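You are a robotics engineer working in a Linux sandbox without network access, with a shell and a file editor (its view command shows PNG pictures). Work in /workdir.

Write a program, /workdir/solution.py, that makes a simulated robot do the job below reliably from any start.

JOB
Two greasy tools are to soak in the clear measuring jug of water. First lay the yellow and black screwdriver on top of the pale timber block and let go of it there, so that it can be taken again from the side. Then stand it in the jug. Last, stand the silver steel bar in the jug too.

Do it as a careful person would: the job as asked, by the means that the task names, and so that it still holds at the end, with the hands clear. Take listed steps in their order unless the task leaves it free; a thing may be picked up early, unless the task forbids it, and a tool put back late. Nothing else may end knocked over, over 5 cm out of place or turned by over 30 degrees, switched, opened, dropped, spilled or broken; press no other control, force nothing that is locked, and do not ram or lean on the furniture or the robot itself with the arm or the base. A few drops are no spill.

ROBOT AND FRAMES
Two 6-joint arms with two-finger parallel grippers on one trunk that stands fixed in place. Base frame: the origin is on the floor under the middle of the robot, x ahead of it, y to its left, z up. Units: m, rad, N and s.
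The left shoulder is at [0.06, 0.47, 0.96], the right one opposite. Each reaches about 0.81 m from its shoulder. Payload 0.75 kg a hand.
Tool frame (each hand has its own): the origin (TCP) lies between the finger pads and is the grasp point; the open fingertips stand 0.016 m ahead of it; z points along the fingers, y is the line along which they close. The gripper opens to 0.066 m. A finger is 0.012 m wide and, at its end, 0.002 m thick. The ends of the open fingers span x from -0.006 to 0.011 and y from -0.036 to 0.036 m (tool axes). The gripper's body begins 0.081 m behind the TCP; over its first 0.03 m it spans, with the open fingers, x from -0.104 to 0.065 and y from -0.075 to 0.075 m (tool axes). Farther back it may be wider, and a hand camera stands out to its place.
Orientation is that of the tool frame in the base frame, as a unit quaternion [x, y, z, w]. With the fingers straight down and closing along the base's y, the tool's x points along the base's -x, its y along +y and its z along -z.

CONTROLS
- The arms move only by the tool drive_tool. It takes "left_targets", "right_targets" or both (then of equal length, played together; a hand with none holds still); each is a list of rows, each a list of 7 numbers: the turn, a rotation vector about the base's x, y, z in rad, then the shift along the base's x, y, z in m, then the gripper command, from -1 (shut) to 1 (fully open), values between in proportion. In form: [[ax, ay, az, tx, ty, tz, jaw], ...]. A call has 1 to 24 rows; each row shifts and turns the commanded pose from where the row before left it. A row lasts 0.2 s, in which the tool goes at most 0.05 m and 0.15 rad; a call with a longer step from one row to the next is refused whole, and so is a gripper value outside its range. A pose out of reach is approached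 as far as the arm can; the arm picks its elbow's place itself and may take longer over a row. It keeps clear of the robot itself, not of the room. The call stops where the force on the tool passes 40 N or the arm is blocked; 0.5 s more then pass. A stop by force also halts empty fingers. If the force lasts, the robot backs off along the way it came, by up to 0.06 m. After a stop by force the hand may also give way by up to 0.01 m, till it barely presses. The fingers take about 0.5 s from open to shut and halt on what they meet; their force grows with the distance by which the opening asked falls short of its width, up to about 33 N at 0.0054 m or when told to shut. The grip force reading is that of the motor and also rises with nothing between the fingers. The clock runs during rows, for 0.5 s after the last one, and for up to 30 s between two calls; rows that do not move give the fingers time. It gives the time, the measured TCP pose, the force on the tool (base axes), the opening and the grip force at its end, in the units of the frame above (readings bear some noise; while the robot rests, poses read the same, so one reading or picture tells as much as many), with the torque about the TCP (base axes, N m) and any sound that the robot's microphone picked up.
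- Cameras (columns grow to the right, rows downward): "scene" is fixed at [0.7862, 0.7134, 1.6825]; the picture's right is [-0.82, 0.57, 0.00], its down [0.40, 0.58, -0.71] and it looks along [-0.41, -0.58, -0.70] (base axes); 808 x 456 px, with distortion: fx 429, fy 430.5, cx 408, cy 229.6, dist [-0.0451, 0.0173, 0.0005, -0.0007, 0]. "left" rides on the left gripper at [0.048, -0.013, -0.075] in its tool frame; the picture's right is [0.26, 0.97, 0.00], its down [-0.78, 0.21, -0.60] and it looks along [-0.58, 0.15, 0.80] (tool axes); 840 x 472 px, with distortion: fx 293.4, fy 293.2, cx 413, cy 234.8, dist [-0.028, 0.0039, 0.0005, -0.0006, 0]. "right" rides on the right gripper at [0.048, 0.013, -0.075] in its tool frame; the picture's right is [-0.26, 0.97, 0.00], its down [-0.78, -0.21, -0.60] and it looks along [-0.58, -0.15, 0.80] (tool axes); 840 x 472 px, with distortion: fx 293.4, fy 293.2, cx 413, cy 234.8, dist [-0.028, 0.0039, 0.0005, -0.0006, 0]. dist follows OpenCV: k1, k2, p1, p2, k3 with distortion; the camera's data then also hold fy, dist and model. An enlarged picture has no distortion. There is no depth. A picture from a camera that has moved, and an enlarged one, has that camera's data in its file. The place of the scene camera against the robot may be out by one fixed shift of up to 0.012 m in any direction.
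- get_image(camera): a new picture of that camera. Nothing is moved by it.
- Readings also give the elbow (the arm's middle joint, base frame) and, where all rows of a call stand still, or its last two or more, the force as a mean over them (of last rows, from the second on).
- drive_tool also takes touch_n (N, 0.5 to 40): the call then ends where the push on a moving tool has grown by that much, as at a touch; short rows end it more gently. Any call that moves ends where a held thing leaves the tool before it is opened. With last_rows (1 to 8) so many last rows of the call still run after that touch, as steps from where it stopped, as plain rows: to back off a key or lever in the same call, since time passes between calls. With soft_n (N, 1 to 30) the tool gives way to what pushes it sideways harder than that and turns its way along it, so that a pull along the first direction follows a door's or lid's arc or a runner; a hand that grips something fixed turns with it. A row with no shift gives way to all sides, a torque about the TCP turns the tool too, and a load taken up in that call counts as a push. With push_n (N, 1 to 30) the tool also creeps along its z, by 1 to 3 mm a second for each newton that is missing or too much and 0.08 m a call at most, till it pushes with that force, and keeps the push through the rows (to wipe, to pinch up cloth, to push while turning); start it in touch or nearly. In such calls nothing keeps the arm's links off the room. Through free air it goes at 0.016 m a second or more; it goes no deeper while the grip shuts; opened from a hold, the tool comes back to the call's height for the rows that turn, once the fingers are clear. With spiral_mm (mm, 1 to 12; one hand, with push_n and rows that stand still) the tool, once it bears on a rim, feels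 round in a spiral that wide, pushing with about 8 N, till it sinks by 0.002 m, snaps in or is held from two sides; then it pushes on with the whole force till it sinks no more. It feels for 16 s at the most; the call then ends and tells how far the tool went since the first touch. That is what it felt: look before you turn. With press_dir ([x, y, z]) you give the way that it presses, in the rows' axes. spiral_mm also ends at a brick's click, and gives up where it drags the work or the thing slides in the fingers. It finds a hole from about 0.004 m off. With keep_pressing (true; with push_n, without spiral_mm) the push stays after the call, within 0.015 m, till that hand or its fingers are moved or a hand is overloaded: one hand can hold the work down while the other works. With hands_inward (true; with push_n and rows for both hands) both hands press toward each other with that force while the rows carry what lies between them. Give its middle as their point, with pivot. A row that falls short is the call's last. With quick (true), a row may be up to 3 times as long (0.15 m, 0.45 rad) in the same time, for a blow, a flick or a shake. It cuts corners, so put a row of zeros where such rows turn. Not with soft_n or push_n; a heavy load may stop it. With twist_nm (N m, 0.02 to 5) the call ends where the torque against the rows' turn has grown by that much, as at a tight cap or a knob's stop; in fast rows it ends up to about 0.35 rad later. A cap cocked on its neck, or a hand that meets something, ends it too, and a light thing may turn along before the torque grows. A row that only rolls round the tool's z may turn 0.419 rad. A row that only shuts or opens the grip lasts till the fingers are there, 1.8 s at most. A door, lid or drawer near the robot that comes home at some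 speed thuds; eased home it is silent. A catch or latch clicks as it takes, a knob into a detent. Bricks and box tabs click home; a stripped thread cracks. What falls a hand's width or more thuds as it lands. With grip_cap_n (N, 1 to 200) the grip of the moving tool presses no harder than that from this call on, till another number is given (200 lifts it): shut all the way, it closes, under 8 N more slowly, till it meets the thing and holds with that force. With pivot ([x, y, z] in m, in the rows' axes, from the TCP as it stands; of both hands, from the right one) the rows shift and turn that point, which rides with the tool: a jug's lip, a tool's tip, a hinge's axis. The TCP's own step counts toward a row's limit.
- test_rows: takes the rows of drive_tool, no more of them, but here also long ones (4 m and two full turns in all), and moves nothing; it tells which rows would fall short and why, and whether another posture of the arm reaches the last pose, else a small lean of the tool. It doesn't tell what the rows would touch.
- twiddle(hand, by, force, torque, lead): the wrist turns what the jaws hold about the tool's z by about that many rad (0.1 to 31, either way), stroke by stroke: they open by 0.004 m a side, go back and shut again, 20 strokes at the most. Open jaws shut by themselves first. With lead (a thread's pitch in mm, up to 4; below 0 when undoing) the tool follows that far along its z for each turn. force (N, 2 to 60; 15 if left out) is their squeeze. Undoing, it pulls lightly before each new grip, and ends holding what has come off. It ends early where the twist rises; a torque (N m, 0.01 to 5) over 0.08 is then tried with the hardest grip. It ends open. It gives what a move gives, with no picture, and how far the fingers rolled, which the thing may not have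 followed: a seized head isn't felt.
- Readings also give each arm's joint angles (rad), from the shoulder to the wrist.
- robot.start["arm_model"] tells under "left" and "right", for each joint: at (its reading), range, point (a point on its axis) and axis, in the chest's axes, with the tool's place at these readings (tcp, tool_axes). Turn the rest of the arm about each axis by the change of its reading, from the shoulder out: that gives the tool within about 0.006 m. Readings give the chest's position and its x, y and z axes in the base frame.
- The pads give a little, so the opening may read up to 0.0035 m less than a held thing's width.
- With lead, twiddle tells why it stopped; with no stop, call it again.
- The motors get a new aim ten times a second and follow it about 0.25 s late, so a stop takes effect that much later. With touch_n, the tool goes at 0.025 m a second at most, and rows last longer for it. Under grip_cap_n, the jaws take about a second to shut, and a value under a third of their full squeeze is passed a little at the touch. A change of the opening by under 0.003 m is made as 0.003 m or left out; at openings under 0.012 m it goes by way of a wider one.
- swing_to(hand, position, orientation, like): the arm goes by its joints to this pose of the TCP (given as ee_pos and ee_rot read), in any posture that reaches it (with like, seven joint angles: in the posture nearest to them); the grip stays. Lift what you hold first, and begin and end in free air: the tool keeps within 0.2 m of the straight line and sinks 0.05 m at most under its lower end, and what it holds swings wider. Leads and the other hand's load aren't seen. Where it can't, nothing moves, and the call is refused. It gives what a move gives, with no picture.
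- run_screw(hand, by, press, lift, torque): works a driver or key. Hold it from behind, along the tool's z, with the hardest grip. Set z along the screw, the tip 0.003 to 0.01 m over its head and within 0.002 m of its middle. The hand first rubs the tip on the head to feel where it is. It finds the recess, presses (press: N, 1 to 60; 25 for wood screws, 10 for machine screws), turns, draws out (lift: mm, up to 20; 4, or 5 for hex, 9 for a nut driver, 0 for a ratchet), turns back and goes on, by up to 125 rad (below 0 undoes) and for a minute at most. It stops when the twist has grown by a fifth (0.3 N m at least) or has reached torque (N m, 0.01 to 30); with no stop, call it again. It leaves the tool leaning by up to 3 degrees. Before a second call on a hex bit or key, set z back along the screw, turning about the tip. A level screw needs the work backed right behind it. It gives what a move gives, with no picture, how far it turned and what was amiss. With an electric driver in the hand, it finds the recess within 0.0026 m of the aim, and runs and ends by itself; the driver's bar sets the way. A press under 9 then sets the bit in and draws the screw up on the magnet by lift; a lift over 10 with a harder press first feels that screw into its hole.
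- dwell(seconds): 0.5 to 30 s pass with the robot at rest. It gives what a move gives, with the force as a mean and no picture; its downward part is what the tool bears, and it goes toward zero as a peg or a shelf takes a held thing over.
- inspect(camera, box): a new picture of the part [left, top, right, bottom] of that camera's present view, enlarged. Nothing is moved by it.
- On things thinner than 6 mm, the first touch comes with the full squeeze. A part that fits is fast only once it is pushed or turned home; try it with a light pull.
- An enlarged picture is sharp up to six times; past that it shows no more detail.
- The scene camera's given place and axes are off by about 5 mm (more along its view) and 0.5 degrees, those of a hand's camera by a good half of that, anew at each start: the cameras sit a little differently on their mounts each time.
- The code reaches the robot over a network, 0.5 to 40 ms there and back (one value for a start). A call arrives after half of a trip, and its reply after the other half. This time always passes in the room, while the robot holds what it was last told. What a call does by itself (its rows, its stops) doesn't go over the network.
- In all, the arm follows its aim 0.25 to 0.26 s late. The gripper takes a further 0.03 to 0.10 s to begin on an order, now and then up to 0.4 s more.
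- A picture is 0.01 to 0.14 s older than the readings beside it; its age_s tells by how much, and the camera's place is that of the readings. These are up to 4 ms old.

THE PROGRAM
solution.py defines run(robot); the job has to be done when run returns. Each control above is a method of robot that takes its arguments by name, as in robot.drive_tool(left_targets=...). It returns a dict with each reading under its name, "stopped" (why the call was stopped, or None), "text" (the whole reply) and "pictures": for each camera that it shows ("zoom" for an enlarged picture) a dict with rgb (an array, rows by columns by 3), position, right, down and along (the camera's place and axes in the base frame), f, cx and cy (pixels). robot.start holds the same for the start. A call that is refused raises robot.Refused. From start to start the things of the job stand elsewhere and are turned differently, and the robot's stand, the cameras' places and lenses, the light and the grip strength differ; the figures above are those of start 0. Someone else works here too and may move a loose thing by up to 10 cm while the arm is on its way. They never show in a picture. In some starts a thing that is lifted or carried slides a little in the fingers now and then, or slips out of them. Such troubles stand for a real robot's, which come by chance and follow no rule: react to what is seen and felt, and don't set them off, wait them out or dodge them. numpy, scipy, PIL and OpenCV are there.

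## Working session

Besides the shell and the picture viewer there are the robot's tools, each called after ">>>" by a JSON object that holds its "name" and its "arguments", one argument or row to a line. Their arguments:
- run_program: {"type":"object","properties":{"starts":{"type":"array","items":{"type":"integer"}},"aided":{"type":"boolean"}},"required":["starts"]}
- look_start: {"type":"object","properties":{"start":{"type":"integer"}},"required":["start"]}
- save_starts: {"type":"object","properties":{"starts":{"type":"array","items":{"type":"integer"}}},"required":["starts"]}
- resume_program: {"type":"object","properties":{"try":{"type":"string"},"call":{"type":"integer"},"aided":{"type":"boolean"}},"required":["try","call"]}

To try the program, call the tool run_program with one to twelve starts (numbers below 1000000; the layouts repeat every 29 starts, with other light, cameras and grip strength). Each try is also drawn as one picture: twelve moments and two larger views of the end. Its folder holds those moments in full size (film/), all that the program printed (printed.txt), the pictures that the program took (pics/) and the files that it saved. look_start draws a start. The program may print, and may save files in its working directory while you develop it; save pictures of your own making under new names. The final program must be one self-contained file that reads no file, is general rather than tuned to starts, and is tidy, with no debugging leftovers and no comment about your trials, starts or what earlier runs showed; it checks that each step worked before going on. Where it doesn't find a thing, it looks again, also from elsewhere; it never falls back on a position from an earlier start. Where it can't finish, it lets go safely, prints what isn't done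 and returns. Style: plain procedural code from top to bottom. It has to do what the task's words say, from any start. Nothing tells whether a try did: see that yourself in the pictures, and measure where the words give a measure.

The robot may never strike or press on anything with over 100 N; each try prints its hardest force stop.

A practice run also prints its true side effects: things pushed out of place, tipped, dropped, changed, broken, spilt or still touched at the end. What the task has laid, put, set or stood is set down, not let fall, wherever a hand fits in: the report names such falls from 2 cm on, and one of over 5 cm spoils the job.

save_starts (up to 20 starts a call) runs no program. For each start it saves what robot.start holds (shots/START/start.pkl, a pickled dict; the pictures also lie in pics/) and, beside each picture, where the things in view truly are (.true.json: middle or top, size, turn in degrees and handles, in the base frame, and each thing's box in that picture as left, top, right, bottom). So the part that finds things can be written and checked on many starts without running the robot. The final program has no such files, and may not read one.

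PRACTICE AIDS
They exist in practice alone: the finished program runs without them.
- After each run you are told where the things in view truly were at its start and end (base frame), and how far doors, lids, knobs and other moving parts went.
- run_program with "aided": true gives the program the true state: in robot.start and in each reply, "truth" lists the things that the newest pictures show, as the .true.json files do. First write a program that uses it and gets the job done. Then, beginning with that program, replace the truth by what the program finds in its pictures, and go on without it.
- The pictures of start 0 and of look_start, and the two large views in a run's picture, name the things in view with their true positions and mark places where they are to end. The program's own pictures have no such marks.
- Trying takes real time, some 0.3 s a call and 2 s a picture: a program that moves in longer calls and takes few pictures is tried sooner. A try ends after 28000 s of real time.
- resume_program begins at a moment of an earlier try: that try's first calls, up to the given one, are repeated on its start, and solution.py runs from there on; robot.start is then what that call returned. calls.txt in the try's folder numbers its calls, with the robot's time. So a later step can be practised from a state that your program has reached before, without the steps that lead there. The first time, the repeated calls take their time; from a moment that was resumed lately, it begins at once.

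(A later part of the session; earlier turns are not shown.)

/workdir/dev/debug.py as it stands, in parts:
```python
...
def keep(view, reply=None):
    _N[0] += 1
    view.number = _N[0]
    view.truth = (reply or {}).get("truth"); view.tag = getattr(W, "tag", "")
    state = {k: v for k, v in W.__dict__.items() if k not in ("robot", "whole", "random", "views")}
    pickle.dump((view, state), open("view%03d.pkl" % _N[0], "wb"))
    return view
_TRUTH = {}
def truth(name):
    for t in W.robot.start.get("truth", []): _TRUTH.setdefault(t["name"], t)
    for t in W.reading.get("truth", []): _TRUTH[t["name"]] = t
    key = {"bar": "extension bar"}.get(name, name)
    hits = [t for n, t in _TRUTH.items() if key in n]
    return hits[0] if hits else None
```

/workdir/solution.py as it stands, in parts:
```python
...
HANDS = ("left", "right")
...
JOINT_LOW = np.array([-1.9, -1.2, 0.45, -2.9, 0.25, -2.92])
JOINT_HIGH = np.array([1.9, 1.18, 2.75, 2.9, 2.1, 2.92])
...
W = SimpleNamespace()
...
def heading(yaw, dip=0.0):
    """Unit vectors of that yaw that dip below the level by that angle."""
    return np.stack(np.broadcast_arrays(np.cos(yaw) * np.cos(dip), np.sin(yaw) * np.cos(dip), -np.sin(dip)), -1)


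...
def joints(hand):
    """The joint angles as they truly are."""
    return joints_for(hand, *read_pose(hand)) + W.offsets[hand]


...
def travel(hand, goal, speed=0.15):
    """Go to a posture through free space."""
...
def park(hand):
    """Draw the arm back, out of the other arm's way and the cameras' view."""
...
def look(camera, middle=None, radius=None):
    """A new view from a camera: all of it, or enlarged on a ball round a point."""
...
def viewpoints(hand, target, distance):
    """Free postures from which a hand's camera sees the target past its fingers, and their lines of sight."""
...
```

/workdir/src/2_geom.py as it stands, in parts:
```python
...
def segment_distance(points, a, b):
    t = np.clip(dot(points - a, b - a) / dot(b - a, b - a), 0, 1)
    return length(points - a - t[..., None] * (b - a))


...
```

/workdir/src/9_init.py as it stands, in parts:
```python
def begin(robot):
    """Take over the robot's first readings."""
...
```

View /workdir/pics/a.png

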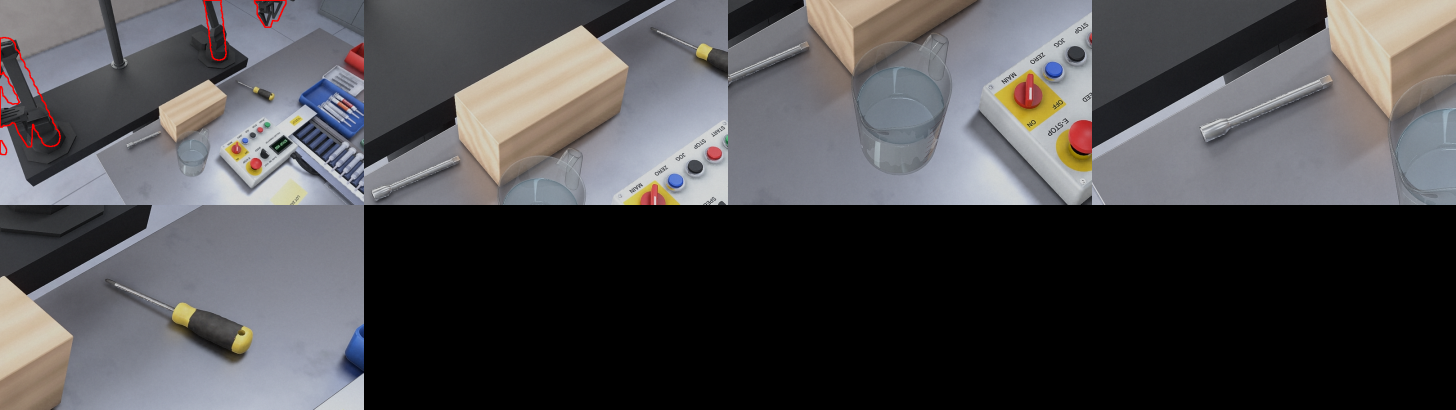

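```bash
cd /workdir && ls . src dev runs && cat src/1_head.py src/2_geom.py
```

```text
.:
dev
pics
runs
shots
solution.py
src
start0

dev:
collect.py
debug.py
explib.py
fit1.py
fit2.py
tips.py
util.py

runs:
003_start0
004_start0
004_start14
004_start2
004_start24
005_start0
006_start0
006_start14
007_start2
008_start1

src:
1_head.py
2_geom.py
3_motion.py
4_cam.py
9_init.py
"""Lay the screwdriver on the timber block, take it again from the side and stand it in
the jug, then stand the steel bar in the jug.

Hands and cameras are first calibrated on the block. Each thing is found by fitting a
model of its shape to pictures, and each move is planned clear of all that was found.
"""
from types import SimpleNamespace

import cv2
import numpy as np
from scipy.optimize import least_squares
from scipy.spatial.transform import Rotation

# ---------------------------------------------------------------- the robot

HANDS = ("left", "right")
OTHER = {"left": "right", "right": "left"}
UPPER_ARM, FOREARM, WRIST_TO_TCP, ELBOW_CRANK = 0.3059, 0.3, 0.1997, 0.196
# Joint ranges that are used: short of the stops, the straight elbow and the straight wrist.
JOINT_LOW = np.array([-1.9, -1.2, 0.45, -2.9, 0.25, -2.92])
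JOINT_HIGH = np.array([1.9, 1.18, 2.75, 2.9, 2.1, 2.92])
FULL_OPENING = 0.066
# Cross-sections of a finger in the tool frame: z, x from, x to, inner and outer y beyond the pad.
FINGER = np.array([[0.016, -0.004, 0.008, 0.0, 0.002],
                   [-0.036, -0.020, 0.024, 0.005, 0.025],
                   [-0.050, -0.028, 0.031, 0.007, 0.028],
                   [-0.060, -0.027, 0.030, 0.008, 0.029],
                   [-0.078, -0.019, 0.024, 0.008, 0.029]])
FINGERTIP = np.array([0.0076, 0.033, 0.016])
# Balls (x, y, z, radius) that cover the rest of a hand: rail, cameras, motor and wrist.
HAND_BALLS = np.array(
    [[x, y, -0.091, 0.017] for x in (-0.009, 0.012) for y in np.linspace(-0.062, 0.062, 7)]
    + [[x, y, z, 0.018] for x, z in ((-0.100, -0.120), (-0.075, -0.130)) for y in (-0.014, 0.014)]
    + [[0.052, -0.012, -0.084, 0.015], [0.052, 0.012, -0.084, 0.015], [-0.05, 0, -0.132, 0.018],
       [-0.005, 0, -0.122, 0.042], [0, 0, -0.165, 0.045], [0, 0, -0.2, 0.045]])

# ---------------------------------------------------------------- the things

UP = np.array([0.0, 0.0, 1.0])
TABLE = 0.86
BLOCK_TOP = TABLE + 0.12
BLOCK_BOX = np.array([[-0.13, -0.06, TABLE], [0.13, 0.06, BLOCK_TOP]])
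JUG_FLOOR, JUG_WATER, JUG_RIM = TABLE + 0.004, TABLE + 0.083, TABLE + 0.145
JUG_RADII = (0.051, 0.059)
JUG_HANDLE_BOX = np.array([[0.05, -0.013, TABLE + 0.03], [0.105, 0.013, TABLE + 0.135]])
# The workplace, about the middle button of the control panel.
FURNITURE_BOXES = np.array([[[-0.040, -0.130, TABLE], [0.137, 0.115, TABLE + 0.062]],
                            [[-0.015, -0.120, TABLE], [0.130, 0.100, TABLE + 0.088]],
                            [[0.070, -0.120, TABLE], [0.125, -0.070, TABLE + 0.105]],
                            [[0.020, 0.110, TABLE], [1.0, 0.345, TABLE + 0.065]],
                            [[-0.040, 0.345, TABLE], [0.6, 0.900, TABLE + 0.055]],
                            [[0.230, -0.380, TABLE], [0.6, 0.0, TABLE + 0.075]],
                            [[0.330, -0.530, TABLE], [0.5, -0.380, TABLE + 0.290]]])
TABLE_AREA = np.array([[-0.332, -0.53], [0.30, 0.80]])

# What is known at present: readings, calibration and the places of the things.
W = SimpleNamespace()


class Trouble(Exception):
    """A step did not work out."""


# ---------------------------------------------------------------- geometry


def unit(v):
    return v / np.maximum(np.linalg.norm(v, axis=-1, keepdims=True), 1e-9)


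def length(v):
    return np.sqrt(dot(v, v))


def dot(a, b):
    return np.einsum("...i,...i->...", a, b)


def apply(R, v):
    return np.einsum("...ij,...j->...i", R, v)


def inverse(R):
    return np.swapaxes(R, -1, -2)


def turn(axis, angle):
    """Rotation matrices about the x, y or z axis (0, 1 or 2)."""
    i, j = (axis + 1) % 3, (axis + 2) % 3
    R = np.zeros(np.shape(angle) + (3, 3))
    R[..., axis, axis] = 1
    R[..., i, i] = R[..., j, j] = np.cos(angle)
    R[..., j, i], R[..., i, j] = np.sin(angle), -np.sin(angle)
    return R


def heading(yaw, dip=0.0):
    """Unit vectors of that yaw that dip below the level by that angle."""
    return np.stack(np.broadcast_arrays(np.cos(yaw) * np.cos(dip), np.sin(yaw) * np.cos(dip), -np.sin(dip)), -1)


def yaw_of(v):
    return np.arctan2(v[..., 1], v[..., 0])


def facing(yaw, dip, roll):
    """Tool axes with the fingers along heading(yaw, dip); unrolled, the tool's x is on the underside."""
    return turn(2, yaw) @ turn(1, np.pi / 2 + dip) @ turn(2, roll)


def grid(*values):
    """All combinations of the values, as one flat array for each."""
    return [g.ravel() for g in np.meshgrid(*values, indexing="ij")]


def spot(place, z=0.0):
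    """The point at height z over a place (x, y, ...)."""
    return np.stack(np.broadcast_arrays(place[..., 0], place[..., 1], z), -1)


def from_local(place, points):
    """Points given about a place (x, y, yaw), in the base frame."""
    return points @ turn(2, place[2]).T + spot(place)


def to_local(place, points):
    return (points - spot(place)) @ turn(2, place[2])


def box_distance(points, box):
    out = np.maximum(box[0] - points, points - box[1])
    return length(np.maximum(out, 0)) + np.minimum(out.max(-1), 0)


def segment_distance(points, a, b):
    t = np.clip(dot(points - a, b - a) / dot(b - a, b - a), 0, 1)
    return length(points - a - t[..., None] * (b - a))


# ---------------------------------------------------------------- kinematics and clearance


def forward(hand, q):
    """TCP, tool axes and elbow for joint angles q."""
    upper = q[..., 1] + ELBOW_CRANK
    elbow = W.shoulder[hand] + UPPER_ARM * heading(q[..., 0], upper - np.pi / 2)
    fore = turn(2, q[..., 0]) @ turn(1, q[..., 1] + q[..., 2])
    R = fore @ turn(2, q[..., 3]) @ turn(1, q[..., 4]) @ turn(2, q[..., 5])
    return elbow + FOREARM * fore[..., 2] + WRIST_TO_TCP * R[..., 2], R, elbow


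def joints_for(hand, p, R):
    """Joint angles for poses of the TCP; those out of reach come out with a straight elbow."""
    wrist = p - WRIST_TO_TCP * R[..., 2] - W.shoulder[hand]
    cosine = (dot(wrist, wrist) - UPPER_ARM ** 2 - FOREARM ** 2) / (2 * UPPER_ARM * FOREARM)
    bend = np.arccos(np.clip(cosine, -1, 1))
    upper = (np.arctan2(length(wrist[..., :2]), wrist[..., 2])
             - np.arctan2(FOREARM * np.sin(bend), UPPER_ARM + FOREARM * np.cos(bend)))
    M = inverse(turn(2, yaw_of(wrist)) @ turn(1, upper + bend)) @ R
    return np.stack([yaw_of(wrist), upper - ELBOW_CRANK, bend + ELBOW_CRANK,
                     np.arctan2(M[..., 1, 2], M[..., 0, 2]), np.arccos(np.clip(M[..., 2, 2], -1, 1)),
                     np.arctan2(M[..., 2, 1], -M[..., 2, 0])], -1)


def joint_room(q):
    """How far the joints are inside their ranges."""
    return np.minimum(q - JOINT_LOW, JOINT_HIGH - q).min(-1)


def read_pose(hand):
    return np.array(W.reading[hand + "_ee_pos"]), Rotation.from_quat(W.reading[hand + "_ee_rot"]).as_matrix()


def joints(hand):
    """The joint angles as they truly are."""
    return joints_for(hand, *read_pose(hand)) + W.offsets[hand]


def pose(hand):
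    return forward(hand, joints(hand))[:2]


def opening(hand):
    return W.reading[hand + "_opening"]


def finger_points(gap, depths):
    """Corners of the fingers' cross-sections in the tool frame, as (finger, corner, xyz)."""
    x0, x1, y0, y1 = (np.interp(-depths, -FINGER[:, 0], FINGER[:, k]) for k in range(1, 5))
    one = np.concatenate([np.stack([x, y + gap / 2, depths], -1) for x in (x0, x1) for y in (y0, y1)])
    return np.stack([one, one * [1, -1, 1]])


def tool_balls(name, lie):
    """Balls that cover a tool with this middle and direction."""
    along, radius = TOOLS[name].profile
    s = np.linspace(along[0] + 0.008, along[-1] - 0.004, 14)
    return np.c_[lie[0] + s[:, None] * lie[1], np.interp(s, along, radius)]


def jug_radius(z):
    return np.interp(z, (TABLE, JUG_RIM), JUG_RADII)


def jug_distance(points):
    local = to_local(W.jug, points)
    section = np.stack([length(local[..., :2]), local[..., 2]], -1)
    wall = segment_distance(section, np.array([JUG_RADII[0], TABLE]), np.array([JUG_RADII[1], JUG_RIM]))
    return np.minimum(wall - 0.002, box_distance(local, JUG_HANDLE_BOX))


def tools_distance(points):
    """Distance to the tools that are not in a hand."""
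    distance = np.full(points.shape[:-1], 1.0)
    for name, (middle, direction) in W.tools.items():
        for a, b, radius in TOOLS[name].rods:
            distance = np.minimum(distance, segment_distance(points, middle + a * direction, middle + b * direction) - radius)
    return distance


def room_distance(points, grace=0.0):
    """Distance to the nearest thing; table and block count as lower by grace."""
    raised = points + np.multiply.outer(grace, UP)
    found = [raised[..., 2] - TABLE, tools_distance(points)]
    if W.block is not None:
        found.append(box_distance(to_local(W.block, raised), BLOCK_BOX))
    if W.panel is not None:
        local = to_local(W.panel, points)
        found += [box_distance(local, box) for box in FURNITURE_BOXES]
    found.append(points[..., 2] - JUG_RIM if W.jug is None else jug_distance(points))
    return np.min(found, 0)


def clearance(hand, q, gap, held=None, resting=False):
    """Free space round an arm, its fingers and what they hold, for postures q.

    With resting, the fingertips and the held tool may lie on the table or on the block.
    """
    p, R, elbow = forward(hand, q)
    fingers = finger_points(gap, np.linspace(0.016, -0.074, 19 if resting else 7)).reshape(-1, 3)
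    carried = tool_balls(*held) if held else np.zeros((0, 4))
    balls = np.concatenate([HAND_BALLS, np.c_[fingers, 0 * fingers[:, 0]], carried])
    grace = np.r_[0 * HAND_BALLS[:, 0], np.clip(fingers[:, 2] + 0.02, 0, 0.025), 0 * carried[:, 0] + 0.025]
    points = p[..., None, :] + balls[:, :3] @ inverse(R)
    elbow, wrist = elbow[..., None, :], (p - WRIST_TO_TCP * R[..., 2])[..., None, :]
    shoulder = W.shoulder[hand]
    far_p, far_R, far_elbow = forward(OTHER[hand], joints(OTHER[hand]))
    far_wrist = far_p - WRIST_TO_TCP * far_R[:, 2]
    found = [room_distance(points, grace * resting),
             segment_distance(points, shoulder - 0.13 * UP, shoulder - 0.03 * UP) - 0.075,
             segment_distance(points, shoulder, elbow) - 0.02,
             segment_distance(points, elbow, 0.3 * elbow + 0.7 * wrist) - 0.005,
             segment_distance(points, far_elbow, far_wrist) - 0.05,
             segment_distance(points, far_wrist, far_p - 0.08 * far_R[:, 2]) - 0.11]
    forearm = elbow + np.linspace(0, 0.8, 5)[:, None] * (wrist - elbow)
    return np.minimum((np.min(found, 0) - balls[:, 3]).min(-1), room_distance(forearm).min(-1) - 0.045)
```

```bash
cd /workdir && cat src/3_motion.py src/4_cam.py src/9_init.py dev/debug.py dev/collect.py dev/util.py
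```

```text
# ---------------------------------------------------------------- moving


def friction_lag(hand, q, way):
    """By how much the joints come to rest off their aims after turning that way (+1 or -1)."""
    p, R, _ = forward(hand, q)
    lever = length((p - 0.1 * R[:, 2] - W.shoulder[hand])[:2])
    onward = np.array([-0.002, 0.026 * lever - 0.008, 0.001, -0.006, -0.001, -0.003])
    back = np.array([0.002, 0.078 * lever, 0.012, 0.006, 0.006, 0.003])
    return np.where(way > 0, onward + W.trim[hand][1], back + W.trim[hand][0])


def send(hand, rows, **options):
    """Play rows with the present grip. Tells whether they were stopped."""
    jaw = 2 * W.gap[hand] / FULL_OPENING - 1
    for first in range(0, len(rows), 24):
        targets = [[*map(float, row), float(jaw)] for row in rows[first:first + 24]]
        W.reading = W.robot.drive_tool(**{hand + "_targets": targets}, **options)
        if W.reading["stopped"]:
            W.aim[hand] = read_pose(hand)
            note("STOP", hand, W.reading["stopped"][:90])  # DEBUG
            return True
    return False


def drive(hand, postures, speed=0.15, **options):
    """Pass through postures, aiming ahead of the joints' friction. Tells whether it was stopped."""
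    rows, q = [], joints(hand)
    for goal in postures:
        line = forward(hand, np.linspace(q, goal, 9))[0]
        travel = max(length(np.diff(line, axis=0)).sum(), 0.22 * np.abs(goal - q).max())
        W.way[hand] = np.where(np.abs(goal - q) > 0.0015, np.sign(goal - q), W.way[hand])
        for step in np.linspace(q, goal, int(travel / (0.2 * speed)) + 2)[1:]:
            p, R, _ = forward(hand, step - W.offsets[hand] - friction_lag(hand, step, W.way[hand]))
            row = np.r_[Rotation.from_matrix(R @ W.aim[hand][1].T).as_rotvec(), p - W.aim[hand][0]]
            parts = int(max(length(row[:3]) / 0.145, length(row[3:]) / 0.048)) + 1
            rows += [row / parts] * parts
            W.aim[hand] = (p, R)
        q = goal
    if send(hand, rows + [np.zeros(6)], **options):
        return True
    index = ((W.way[hand] > 0).astype(int), np.arange(6))
    W.trim[hand][index] = np.clip(W.trim[hand][index] + 0.7 * (joints(hand) - q), -0.03, 0.03)
    return False


def miss(hand, q):
    """How far the TCP is from where posture q has it."""
    return length(pose(hand)[0] - forward(hand, q)[0])


def settle(hand, q, within=0.0015):
    """Work off what is left between the arm and posture q."""
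    for _ in range(4):
        if miss(hand, q) < within:
            return
        drive(hand, [q], 0.04)


def grip(hand, gap):
    """Set the fingers that far apart; 0 shuts them."""
    W.gap[hand] = gap
    for _ in range(3):
        if not send(hand, [np.zeros(6)] * 2):
            return


def straight(hand, q, shift, steps=4):
    """Postures that shift the tool along a straight line from postures q on."""
    p, R, _ = forward(hand, q)
    shifts = np.linspace(0, 1, steps + 1)[1:, None] * np.asarray(shift)[..., None, :]
    return joints_for(hand, p[..., None, :] + shifts, R[..., None, :, :])


def fall_risk(hand, path, held):
    """How bad a fall of the held tool would be at each posture of a path."""
    p, R, _ = forward(hand, path)
    middle = p + apply(R, held[1][0])
    local = to_local(W.panel, spot(middle, TABLE))
    to_edge = (local[..., :2] - TABLE_AREA[0]).min(-1)
    to_furniture = np.min([box_distance(local, box) for box in FURNITURE_BOXES], 0)
    return middle[..., 2] - TABLE + 2 * np.maximum(0.12 - to_edge, 0) + 2 * np.maximum(0.1 - to_furniture, 0)


def route(hand, start, goal, held=None):
    """Postures that lead to the goal through free space, or None."""
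    gap = max(opening(hand), W.gap[hand])
    ends = clearance(hand, np.array([start, goal]), gap, held)
    best, best_cost = None, np.inf
    for spread in (0.0, 0.1, 0.25, 0.5, 0.8):
        count = 120 if spread else 1
        stray = W.random.normal(size=(count, 1, 6)) + 0.5 * W.random.normal(size=(count, 2, 6))
        vias = np.linspace(start, goal, 5)[[1, 3]] + spread * stray * [0.7, 0.7, 1, 1.5, 1.5, 1.5]
        vias = np.clip(vias, np.minimum(JOINT_LOW, start), np.maximum(JOINT_HIGH, start))
        knots = [np.tile(start, (count, 1)), vias[:, 0], vias[:, 1], np.tile(goal, (count, 1))]
        path = np.concatenate([np.linspace(a, b, n, axis=1) for a, b, n in zip(knots, knots[1:], (9, 16, 9))], 1)
        steps = length(np.diff(forward(hand, path)[0], axis=1)) + 0.05 * length(np.diff(path, axis=1))
        gone = np.c_[np.zeros(count), np.cumsum(steps, 1)]
        needed = np.minimum(np.minimum(ends[0] + 0.3 * gone, ends[1] + 0.3 * (gone[:, -1:] - gone)) - 0.004, 0.025)
        cost = gone[:, -1] + (4 * fall_risk(hand, path, held).mean(1) if held else 0)
        for k in np.argsort(cost):
            if cost[k] < best_cost and (clearance(hand, path[k], gap, held) > needed[k]).all():
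                best, best_cost = [*vias[k], goal], cost[k]
        if best and (not held or spread >= 0.25):
            break
    return best


def travel(hand, goal, speed=0.15):
    """Go to a posture through free space."""
    for _ in range(3):
        way = route(hand, joints(hand), goal, W.held.get(hand))
        if way is None:
            raise Trouble("there is no free way for the %s arm" % hand)
        stopped = drive(hand, way, speed)
        check_grip(hand)
        note("travel", hand, "miss %.1f" % (1000 * miss(hand, goal)), goal, W.trim[hand].ravel() * 1000)  # DEBUG
        if not stopped and miss(hand, goal) < 0.02:
            return
    raise Trouble("the %s arm does not get where it should" % hand)


def check_grip(hand):
    if hand in W.held and opening(hand) < 0.003:
        raise Trouble("the %s slipped out of the fingers" % W.held.pop(hand)[0])


def park(hand):
    """Draw the arm back, out of the other arm's way and the cameras' view."""
    shoulder = W.shoulder[hand]
    yaw = 0.25 * np.sign(shoulder[1])
    goal = joints_for(hand, shoulder + 0.24 * heading(yaw) + 0.2 * UP, facing(yaw, 1.3, 0.0))
    if miss(hand, goal) > 0.03:
        travel(hand, goal)


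# ---------------------------------------------------------------- pictures


def picture_axes(picture):
    return np.stack([picture["right"], picture["down"], picture["along"]], 1)


def camera_pose(camera, q, fixes):
    """Place and axes of a camera, given its arm's joint angles and the correction of its mount."""
    place, axes = W.mount[camera]
    place, axes = place + fixes[:3], Rotation.from_rotvec(fixes[3:]).as_matrix() @ axes
    if camera == "scene":
        return place, axes
    p, R, _ = forward(camera, q)
    return p + apply(R, place), R @ axes


def place_view(view):
    """Give a view its camera's calibrated pose, and mark what the robot hides in it."""
    q = {hand: view.joints[hand] + W.offsets[hand] for hand in HANDS}
    view.place, view.axes = camera_pose(view.camera, q.get(view.camera), W.fixes[view.camera])
    free = np.ones(view.rgb.shape[:2], np.uint8)
    for hand in HANDS:
        p, R, elbow = forward(hand, q[hand])
        for depths in (FINGER[:2, 0], FINGER[1:, 0]):
            for corners in p + finger_points(view.gaps[hand], depths) @ R.T:
                if hand == view.camera or depth_of(view, corners).min() > 0.02:
                    cv2.fillConvexPoly(free, cv2.convexHull(project(view, corners).astype(np.int32)), 0)
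        if hand != view.camera:
            links = np.linspace([W.shoulder[hand] - 0.1 * UP, elbow], [elbow, p - WRIST_TO_TCP * R[:, 2]], 12)
            centres = np.concatenate([p + HAND_BALLS[:, :3] @ R.T, links.reshape(-1, 3)])
            radii = np.r_[HAND_BALLS[:, 3], np.full(24, 0.035)]
            for pixel, depth, radius in zip(project(view, centres), depth_of(view, centres), radii):
                if depth > 0.06:
                    cv2.circle(free, (int(pixel[0]), int(pixel[1])), int(view.focal[0] * radius / depth), 0, -1)
    view.free = cv2.erode(free, np.ones((7, 7), np.uint8)).astype(np.float32)
    return view


def make_view(camera, picture):
    view = SimpleNamespace(camera=camera, rgb=np.asarray(picture["rgb"]), dist=picture.get("dist"),
                           focal=np.array([picture["f"], picture.get("fy", picture["f"])]),
                           middle=np.array([picture["cx"], picture["cy"]]),
                           joints={hand: joints_for(hand, *read_pose(hand)) for hand in HANDS},
                           gaps={hand: opening(hand) for hand in HANDS})
    if camera != "scene":
        R = picture_axes(picture) @ W.mount[camera][1].T
        view.joints[camera] = joints_for(camera, picture["position"] - R @ W.mount[camera][0], R)
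    return place_view(view)


def depth_of(view, points):
    return (points - view.place) @ view.axes[:, 2]


def project(view, points):
    """Pixels at which points appear."""
    local = (points - view.place) @ view.axes
    xy = np.clip(local[..., :2] / np.maximum(local[..., 2:], 0.004), -8, 8)
    if view.dist is not None:
        k1, k2, p1, p2 = view.dist[:4]
        square = np.minimum(dot(xy, xy), 4)[..., None]
        xy = xy * (1 + k1 * square + k2 * square ** 2 + 2 * (xy @ [p2, p1])[..., None]) + square * [p2, p1]
    return xy * view.focal + view.middle


def sample(image, pixels):
    """Values of an image at pixels of any shape; 0 outside it."""
    flat = pixels.reshape(-1, 2).astype(np.float32)
    padded = np.concatenate([flat, np.zeros((1024 - len(flat) % 1024, 2), np.float32)])
    values = cv2.remap(image, padded.reshape(-1, 1024, 2), None, cv2.INTER_LINEAR)
    return values.reshape((-1,) + image.shape[2:])[:len(flat)].reshape(pixels.shape[:-1] + image.shape[2:])


def look(camera, middle=None, radius=None):
    """A new view from a camera: all of it, or enlarged on a ball round a point."""
    if middle is not None:
        whole = W.whole[camera]
        q = None if camera == "scene" else joints(camera)
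        whole.place, whole.axes = camera_pose(camera, q, W.fixes[camera])
        size = np.array(whole.rgb.shape[1::-1])
        half = size / size[1] * max(whole.focal[0] * radius / max(depth_of(whole, middle), 0.01), size[1] / 12)
        if half[1] < 0.4 * size[1]:
            centre = np.clip(project(whole, middle), half, size - half)
            reply = W.robot.inspect(camera=camera, box=[int(v) for v in np.r_[centre - half, centre + half]])
            return keep(make_view(camera, reply["pictures"]["zoom"]), reply)  # DEBUG
            return make_view(camera, reply["pictures"]["zoom"])
    reply = W.robot.get_image(camera=camera)
    return keep(make_view(camera, reply["pictures"][camera]), reply)  # DEBUG
    return make_view(camera, reply["pictures"][camera])


def viewpoints(hand, target, distance):
    """Free postures from which a hand's camera sees the target past its fingers, and their lines of sight."""
    place, axes = W.mount[hand]
    bearing = yaw_of(target - W.shoulder[hand])
    R = facing(*grid(bearing + np.radians(np.arange(-60, 61, 20)), np.radians(np.arange(5, 100, 10)),
                     np.radians(np.arange(0, 360, 20))))
    sight = apply(R, unit(axes[:, 2] - 0.36 * axes[:, 1]))
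    q = joints_for(hand, target - distance * sight - apply(R, place), R)
    good = joint_room(q) > 0.08
    good[good] = clearance(hand, q[good], FULL_OPENING) > 0.045
    return q[good], sight[good]


def begin(robot):
    """Take over the robot's first readings."""
    start = robot.start
    W.__dict__.clear()
    W.robot, W.reading, W.random = robot, start, np.random.default_rng(0)
    W.block = W.panel = W.jug = None
    W.tools, W.held = {}, {}
    W.shoulder = {hand: np.add(start["chest position"], start["arm_model"][hand]["point"][1]) for hand in HANDS}
    W.offsets = {hand: np.zeros(6) for hand in HANDS}
    W.trim = {hand: np.zeros((2, 6)) for hand in HANDS}
    W.way = {hand: np.ones(6) for hand in HANDS}
    W.aim = {hand: read_pose(hand) for hand in HANDS}
    W.gap = {hand: FULL_OPENING for hand in HANDS}
    W.fixes = {camera: np.zeros(6) for camera in HANDS + ("scene",)}
    W.mount = {}
    for camera in W.fixes:
        p, R = W.aim.get(camera, (np.zeros(3), np.eye(3)))
        picture = start["pictures"][camera]
        W.mount[camera] = (R.T @ (picture["position"] - p), R.T @ picture_axes(picture))
    W.whole = {camera: make_view(camera, start["pictures"][camera]) for camera in W.fixes}


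import pickle, copy, time
np.set_printoptions(suppress=True, precision=3, linewidth=220)
_F = []; _N = [0]; _T0 = time.time()
def note(*a):
    if not _F: _F.append(open("notes.txt", "w"))
    print("%6.1f" % getattr(W, "reading", {}).get("clock", 0), *a, file=_F[0], flush=True)
def keep(view, reply=None):
    _N[0] += 1
    view.number = _N[0]
    view.truth = (reply or {}).get("truth"); view.tag = getattr(W, "tag", "")
    state = {k: v for k, v in W.__dict__.items() if k not in ("robot", "whole", "random", "views")}
    pickle.dump((view, state), open("view%03d.pkl" % _N[0], "wb"))
    return view
_TRUTH = {}
def truth(name):
    for t in W.robot.start.get("truth", []): _TRUTH.setdefault(t["name"], t)
    for t in W.reading.get("truth", []): _TRUTH[t["name"]] = t
    key = {"bar": "extension bar"}.get(name, name)
    hits = [t for n, t in _TRUTH.items() if key in n]
    return hits[0] if hits else None

TOOLS={}
def run(robot):
    begin(robot)
    C=lambda n: np.array(truth(n)["centre"])
    W.tag="start"; keep(W.whole["scene"],robot.start)
    for h in HANDS: park(h)
    W.tag="parked"; look("scene")
    for n,r in (("timber",.17),("jug",.13),("bar",.11),("screwd",.13)):
        W.tag=n; look("scene",C(n),r)
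    for h in HANDS:
        for roll,dip,dist in ((0.8,1.2,.36),(2.4,.7,.38),(-.8,.6,.36),(-2.4,1.0,.36)):
            q,s=viewpoints(h,C("timber"),dist)
            k=np.argmin(np.abs(q[:,5]-roll)+2*np.abs(np.arcsin(-s[:,2])-dip)+.5*np.abs(q[:,3]))
            travel(h,q[k]); W.tag="calib"; look(h)
        for n,dist,dip in (("jug",.33 if h=="right" else .42,.9),("screwd" if h=="left" else "bar",.27,1.5)):
            q,s=viewpoints(h,C(n),dist)
            k=np.argmin(.1*np.abs(q-joints(h)).sum(1)+2*np.abs(np.arcsin(-s[:,2])-dip))
            travel(h,q[k]); W.tag=n; look(h)
            look(h,C(n),.12)
        if h=="left":
            q,s=viewpoints(h,np.array([.58,.2,.92]),.35)
            k=np.argmin(.1*np.abs(q-joints(h)).sum(1)+2*np.abs(np.arcsin(-s[:,2])-1.2))
            travel(h,q[k]); W.tag="panel"; look(h)
        park(h)
import json,pickle,numpy as np,cv2
from PIL import Image
def load(i):
    s=pickle.load(open(f'/workdir/shots/{i}/start.pkl','rb'))
    T={}
    for c in ['scene','left','right']:
        for t in json.load(open(f'/workdir/shots/{i}/pics/000_{c}.true.json'))['things']:
            T.setdefault(t['name'],t)
    return s,T
def project(c,P):
    P=np.asarray(P,float)-np.asarray(c['position'])
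    z=P@np.asarray(c['along']); x=P@np.asarray(c['right'])/z; y=P@np.asarray(c['down'])/z
    if c.get('dist') is not None:
        k1,k2,p1,p2,k3=c['dist']; r=x*x+y*y; g=1+k1*r+k2*r*r+k3*r**3
        x,y=x*g+2*p1*x*y+p2*(r+2*x*x), y*g+p1*(r+2*y*y)+2*p2*x*y
    return np.stack([c['f']*x+c['cx'],c.get('fy',c['f'])*y+c['cy']],-1)
def boxpts(t):
    a=np.radians(t['yaw']); R=np.array([[np.cos(a),-np.sin(a),0],[np.sin(a),np.cos(a),0],[0,0,1]])
    s=np.array(t['size'])/2
    return np.array([np.array(t['centre'])+R@(s*[i,j,k]) for i in(-1,1) for j in(-1,1) for k in(-1,1)])
def drawbox(im,c,t,col=(255,0,0),sc=1):
    p=(project(c,boxpts(t))+.5)*sc-.5
    for a in range(8):
        for b in (1,2,4):
            if not a&b: cv2.line(im,tuple(np.round(p[a]).astype(int)),tuple(np.round(p[a|b]).astype(int)),col,1)
def mosaic(ims,n,path):
    h=max(i.shape[0] for i in ims); w=max(i.shape[1] for i in ims)
    W=np.zeros((h*((len(ims)+n-1)//n),w*n,3),np.uint8)
    for k,i in enumerate(ims): W[k//n*h:k//n*h+i.shape[0],k%n*w:k%n*w+i.shape[1]]=i
    Image.fromarray(W).save(path)
```

```bash
cd /workdir && python3 - <<'E'
s=open('src/2_geom.py').read()
s=s.replace('''             segment_distance(points, elbow, 0.3 * elbow + 0.7 * wrist) - 0.005,
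''','')
s=s.replace('''    """How far the joints are inside their ranges."""
    return np.minimum(q - JOINT_LOW, JOINT_HIGH - q).min(-1)''','''    """How far the joints are inside their ranges, and from folding the camera bracket onto the forearm."""
    folded = 3.3 - 0.5 * np.abs(q[..., 5]) - q[..., 4]
    return np.minimum(np.minimum(q - JOINT_LOW, JOINT_HIGH - q).min(-1), folded)''')
open('src/2_geom.py','w').write(s)
E
cat src/[1-4]_*.py src/9_init.py dev/debug.py dev/collect.py > solution.py
```

```text
(no output)
```

View /workdir/start0/pics/000_scene.png

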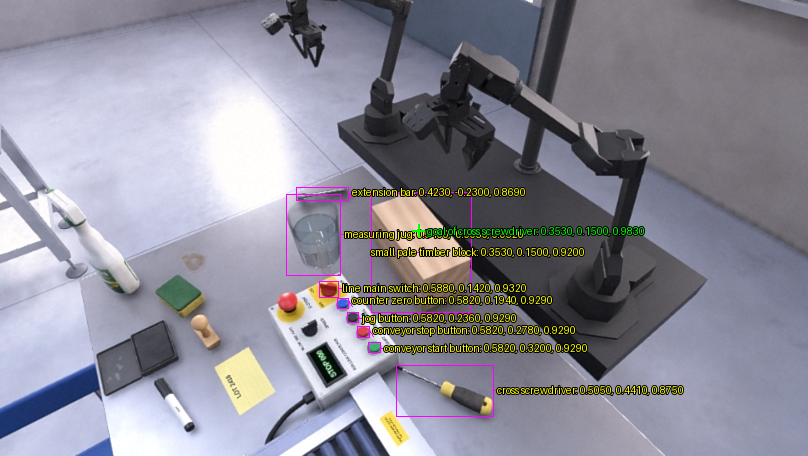

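>>> {"name": "run_program", "arguments": {
  "starts": [1,3],
  "aided": true
}}

```text
start 1: the program crashed; ended at 24 s after 18 calls; force stops 0; side effects: none; picture: runs/009_start1/film.png
truly, at the start (base frame, m): cross screwdriver middle [0.38, 0.422, 0.875], turned -164.0 degrees; small pale timber block middle [0.34, 0.08, 0.92], turned -90.0 degrees; measuring jug middle [0.508, -0.045, 0.932], turned 110.0 degrees; extension bar middle [0.308, -0.148, 0.869], turned 82.0 degrees; jog button middle [0.582, 0.186, 0.929], slid to -0.0 (shut 0.0, open 0.004); conveyor stop button middle [0.582, 0.228, 0.929], slid to -0.0 (shut 0.0, open 0.004); counter zero button middle [0.582, 0.144, 0.929], slid to -0.0 (shut 0.0, open 0.004); conveyor start button middle [0.582, 0.27, 0.929], slid to -0.0 (shut 0.0, open 0.004); line main switch middle [0.588, 0.092, 0.932], turned to 90.0 degrees (shut 0.0, open 90.0)
truly, at the end (base frame, m): cross screwdriver middle [0.38, 0.422, 0.875], turned -164.0 degrees; small pale timber block middle [0.34, 0.08, 0.92], turned -90.0 degrees; measuring jug middle [0.508, -0.045, 0.932], turned 110.0 degrees; extension bar middle [0.308, -0.148, 0.869], turned 82.0 degrees; counter zero button middle [0.582, 0.144, 0.929], slid to -0.0 (shut 0.0, open 0.004); line main switch middle [0.588, 0.092, 0.932], turned to 90.0 degrees (shut 0.0, open 90.0); jog button middle [0.582, 0.186, 0.929], slid to -0.0 (shut 0.0, open 0.004); conveyor stop button middle [0.582, 0.228, 0.929], slid to -0.0 (shut 0.0, open 0.004); conveyor start button middle [0.582, 0.27, 0.929], slid to -0.0 (shut 0.0, open 0.004); speed dial middle [0.667, 0.16, 0.933], turned to 50.0 degrees (shut 0.0, open 100.0); conveyor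 emergency stop middle [0.68, 0.092, 0.951], slid to 0.0 (shut 0.0, open 0.008)
truly, parts that move: jog button slides from 0 (shut) to 4 (open) mm: -0 at the start, -0 to -0 on the way, -0 at the end; conveyor stop button slides from 0 (shut) to 4 (open) mm: -0 at the start, -0 to -0 on the way, -0 at the end; counter zero button slides from 0 (shut) to 4 (open) mm: -0 at the start, -0 to -0 on the way, -0 at the end; conveyor start button slides from 0 (shut) to 4 (open) mm: -0 at the start, -0 to -0 on the way, -0 at the end; line main switch turns from 0 (shut) to 90 (open) degrees: 90 at the start, 90 to 90 on the way, 90 at the end; speed dial turns from 0 (shut) to 100 (open) degrees: 50 at the start, 50 to 50 on the way, 50 at the end; conveyor emergency stop slides from 0 (shut) to 8 (open) mm: 0 at the start, 0 to 0 on the way, 0 at the end
Traceback (most recent call last):
  File "solution.py", line 559, in run
    k=np.argmin(.1*np.abs(q-joints(h)).sum(1)+2*np.abs(np.arcsin(-s[:,2])-dip))
ValueError: attempt to get argmin of an empty sequence

start 3: the program crashed; ended at 27 s after 19 calls; force stops 0; side effects: none; picture: runs/009_start3/film.png
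truly, at the start (base frame, m): cross screwdriver middle [0.558, 0.274, 0.875], turned -106.0 degrees; small pale timber block middle [0.373, 0.068, 0.92], turned 68.0 degrees; measuring jug middle [0.596, -0.147, 0.932], turned 38.0 degrees; extension bar middle [0.328, -0.202, 0.869], turned -75.0 degrees
truly, at the end (base frame, m): cross screwdriver middle [0.558, 0.274, 0.875], turned -106.0 degrees; small pale timber block middle [0.373, 0.068, 0.92], turned 68.0 degrees; measuring jug middle [0.596, -0.147, 0.932], turned 38.0 degrees; extension bar middle [0.328, -0.202, 0.869], turned -75.0 degrees; line main switch middle [0.638, 0.092, 0.932], turned to 90.0 degrees (shut 0.0, open 90.0); counter zero button middle [0.632, 0.144, 0.929], slid to -0.0 (shut 0.0, open 0.004); jog button middle [0.632, 0.186, 0.929], slid to -0.0 (shut 0.0, open 0.004); conveyor emergency stop middle [0.73, 0.092, 0.951], slid to 0.0 (shut 0.0, open 0.008); conveyor stop button middle [0.632, 0.228, 0.929], slid to -0.0 (shut 0.0, open 0.004); speed dial middle [0.717, 0.16, 0.933], turned to 50.0 degrees (shut 0.0, open 100.0); conveyor start button middle [0.632, 0.27, 0.929], slid to -0.0 (shut 0.0, open 0.004)
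truly, parts that move: counter zero button slides from 0 (shut) to 4 (open) mm: -0 at the start, -0 to -0 on the way, -0 at the end; jog button slides from 0 (shut) to 4 (open) mm: -0 at the start, -0 to -0 on the way, -0 at the end; line main switch turns from 0 (shut) to 90 (open) degrees: 90 at the start, 90 to 90 on the way, 90 at the end; conveyor stop button slides from 0 (shut) to 4 (open) mm: -0 at the start, -0 to -0 on the way, -0 at the end; conveyor start button slides from 0 (shut) to 4 (open) mm: -0 at the start, -0 to -0 on the way, -0 at the end; speed dial turns from 0 (shut) to 100 (open) degrees: 50 at the start, 50 to 50 on the way, 50 at the end; conveyor emergency stop slides from 0 (shut) to 8 (open) mm: 0 at the start, 0 to 0 on the way, 0 at the end; loading table right drawer slides from 0 (shut) to 340 (open) mm: 0 at the start, 0 to 0 on the way, 0 at the end
Traceback (most recent call last):
  File "solution.py", line 559, in run
    k=np.argmin(.1*np.abs(q-joints(h)).sum(1)+2*np.abs(np.arcsin(-s[:,2])-dip))
ValueError: attempt to get argmin of an empty sequence
```

```bash
cd /workdir && cat runs/009_start1/notes.txt | cut -c1-200; cat > dev/collect.py <<'E'

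TOOLS={}
def run(robot):
    begin(robot)
    C=lambda n: np.array(truth(n)["centre"])
    Y=lambda n: np.radians(truth(n)["yaw"])
    W.tag="start"; keep(W.whole["scene"],robot.start)
    keep(W.whole["left"],robot.start);keep(W.whole["right"],robot.start)
    for h in HANDS: park(h)
    W.tag="parked"; v=look("scene")
    for t in v.truth: _TRUTH[t["name"]]=t
    for h in HANDS:
        v=look(h)
        for t in v.truth: _TRUTH[t["name"]]=t
    for n,r in (("timber",.17),("jug",.13),("bar",.11),("screwd",.13)):
        if truth(n): W.tag=n; look("scene",C(n),r)
    for h in HANDS:
        for roll,dip,dist in ((0.8,1.2,.36),(2.4,.7,.38),(-.8,.6,.36),(-2.4,1.0,.36)):
            q,s=viewpoints(h,C("timber"),dist)
            k=np.argmin(np.abs(q[:,5]-roll)+2*np.abs(np.arcsin(-s[:,2])-dip)+.5*np.abs(q[:,3]))
            travel(h,q[k]); W.tag="calib"; v=look(h)
            for t in v.truth: _TRUTH[t["name"]]=t
        W.block=np.r_[C("timber")[:2],Y("timber")]
        W.jug=np.r_[(C("jug")-.021*heading(Y("jug")))[:2],Y("jug")]
        for n,dist,dip in (("jug",.33 if h=="right" else .42,.9),("jug",.30 if h=="right" else .45,.5),("screwd" if h=="left" else "bar",.25,1.5),("screwd" if h=="left" else "bar",.33,.9)):
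            q,s=viewpoints(h,C(n),dist)
            if not len(q): continue
            k=np.argmin(.1*np.abs(q-joints(h)).sum(1)+2*np.abs(np.arcsin(-s[:,2])-dip))
            travel(h,q[k]); W.tag=n; v=look(h)
            for t in v.truth: _TRUTH[t["name"]]=t
        if h=="left":
            q,s=viewpoints(h,np.array([.58,.2,.92]),.35)
            k=np.argmin(.1*np.abs(q-joints(h)).sum(1)+2*np.abs(np.arcsin(-s[:,2])-1.2))
            travel(h,q[k]); W.tag="panel"; look(h)
        park(h)
E
cat src/[1-4]_*.py src/9_init.py dev/debug.py dev/collect.py > solution.py
```

```text
   3.4 travel left miss 7.5 [ 0.25  -0.514  1.738 -0.     1.646  0.   ] [  0.      2.873   0.      0.      8.788   0.     20.036   0.    -16.591 -10.038   0.     17.08 ]
   4.9 travel right miss 3.2 [-0.25  -0.514  1.738  0.     1.646 -0.   ] [-3.309 -6.42   0.     0.    -1.917 -7.088  0.     0.    -1.142  5.37   0.     0.   ]
   9.2 travel left miss 6.8 [-0.89   0.239  0.82  -0.006  1.995  0.754] [  4.712   2.873 -15.575   0.      8.788   0.     20.036   0.382 -16.591 -13.914  16.681   4.73 ]
  12.6 travel left miss 6.1 [-0.516 -0.725  2.168 -0.362  0.992  2.265] [  4.712   5.827 -15.575  -2.68   30.      0.     15.561   0.382 -27.719 -13.914  16.681   6.163]
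  17.9 travel left miss 1.8 [-1.213 -0.823  2.349  0.246  0.863 -0.7  ] [ 10.61  -11.199 -15.575  -2.68    9.281  22.175  15.561   0.382 -12.644 -17.766  16.681   6.163]
  21.7 travel left miss 6.9 [-1.164 -0.594  2.038  0.189  0.933 -2.362] [ 10.61  -11.199 -13.292  21.591   9.281 -20.269 -11.506  -5.169 -12.644 -17.766  23.117   6.163]
  23.9 travel left miss 6.0 [-0.875 -0.22   1.699  0.026  0.703 -2.824] [ 10.61  -11.199  -8.557  26.243  20.009 -25.922  -7.182  -9.51  -12.644 -17.766  23.117   6.163]
```

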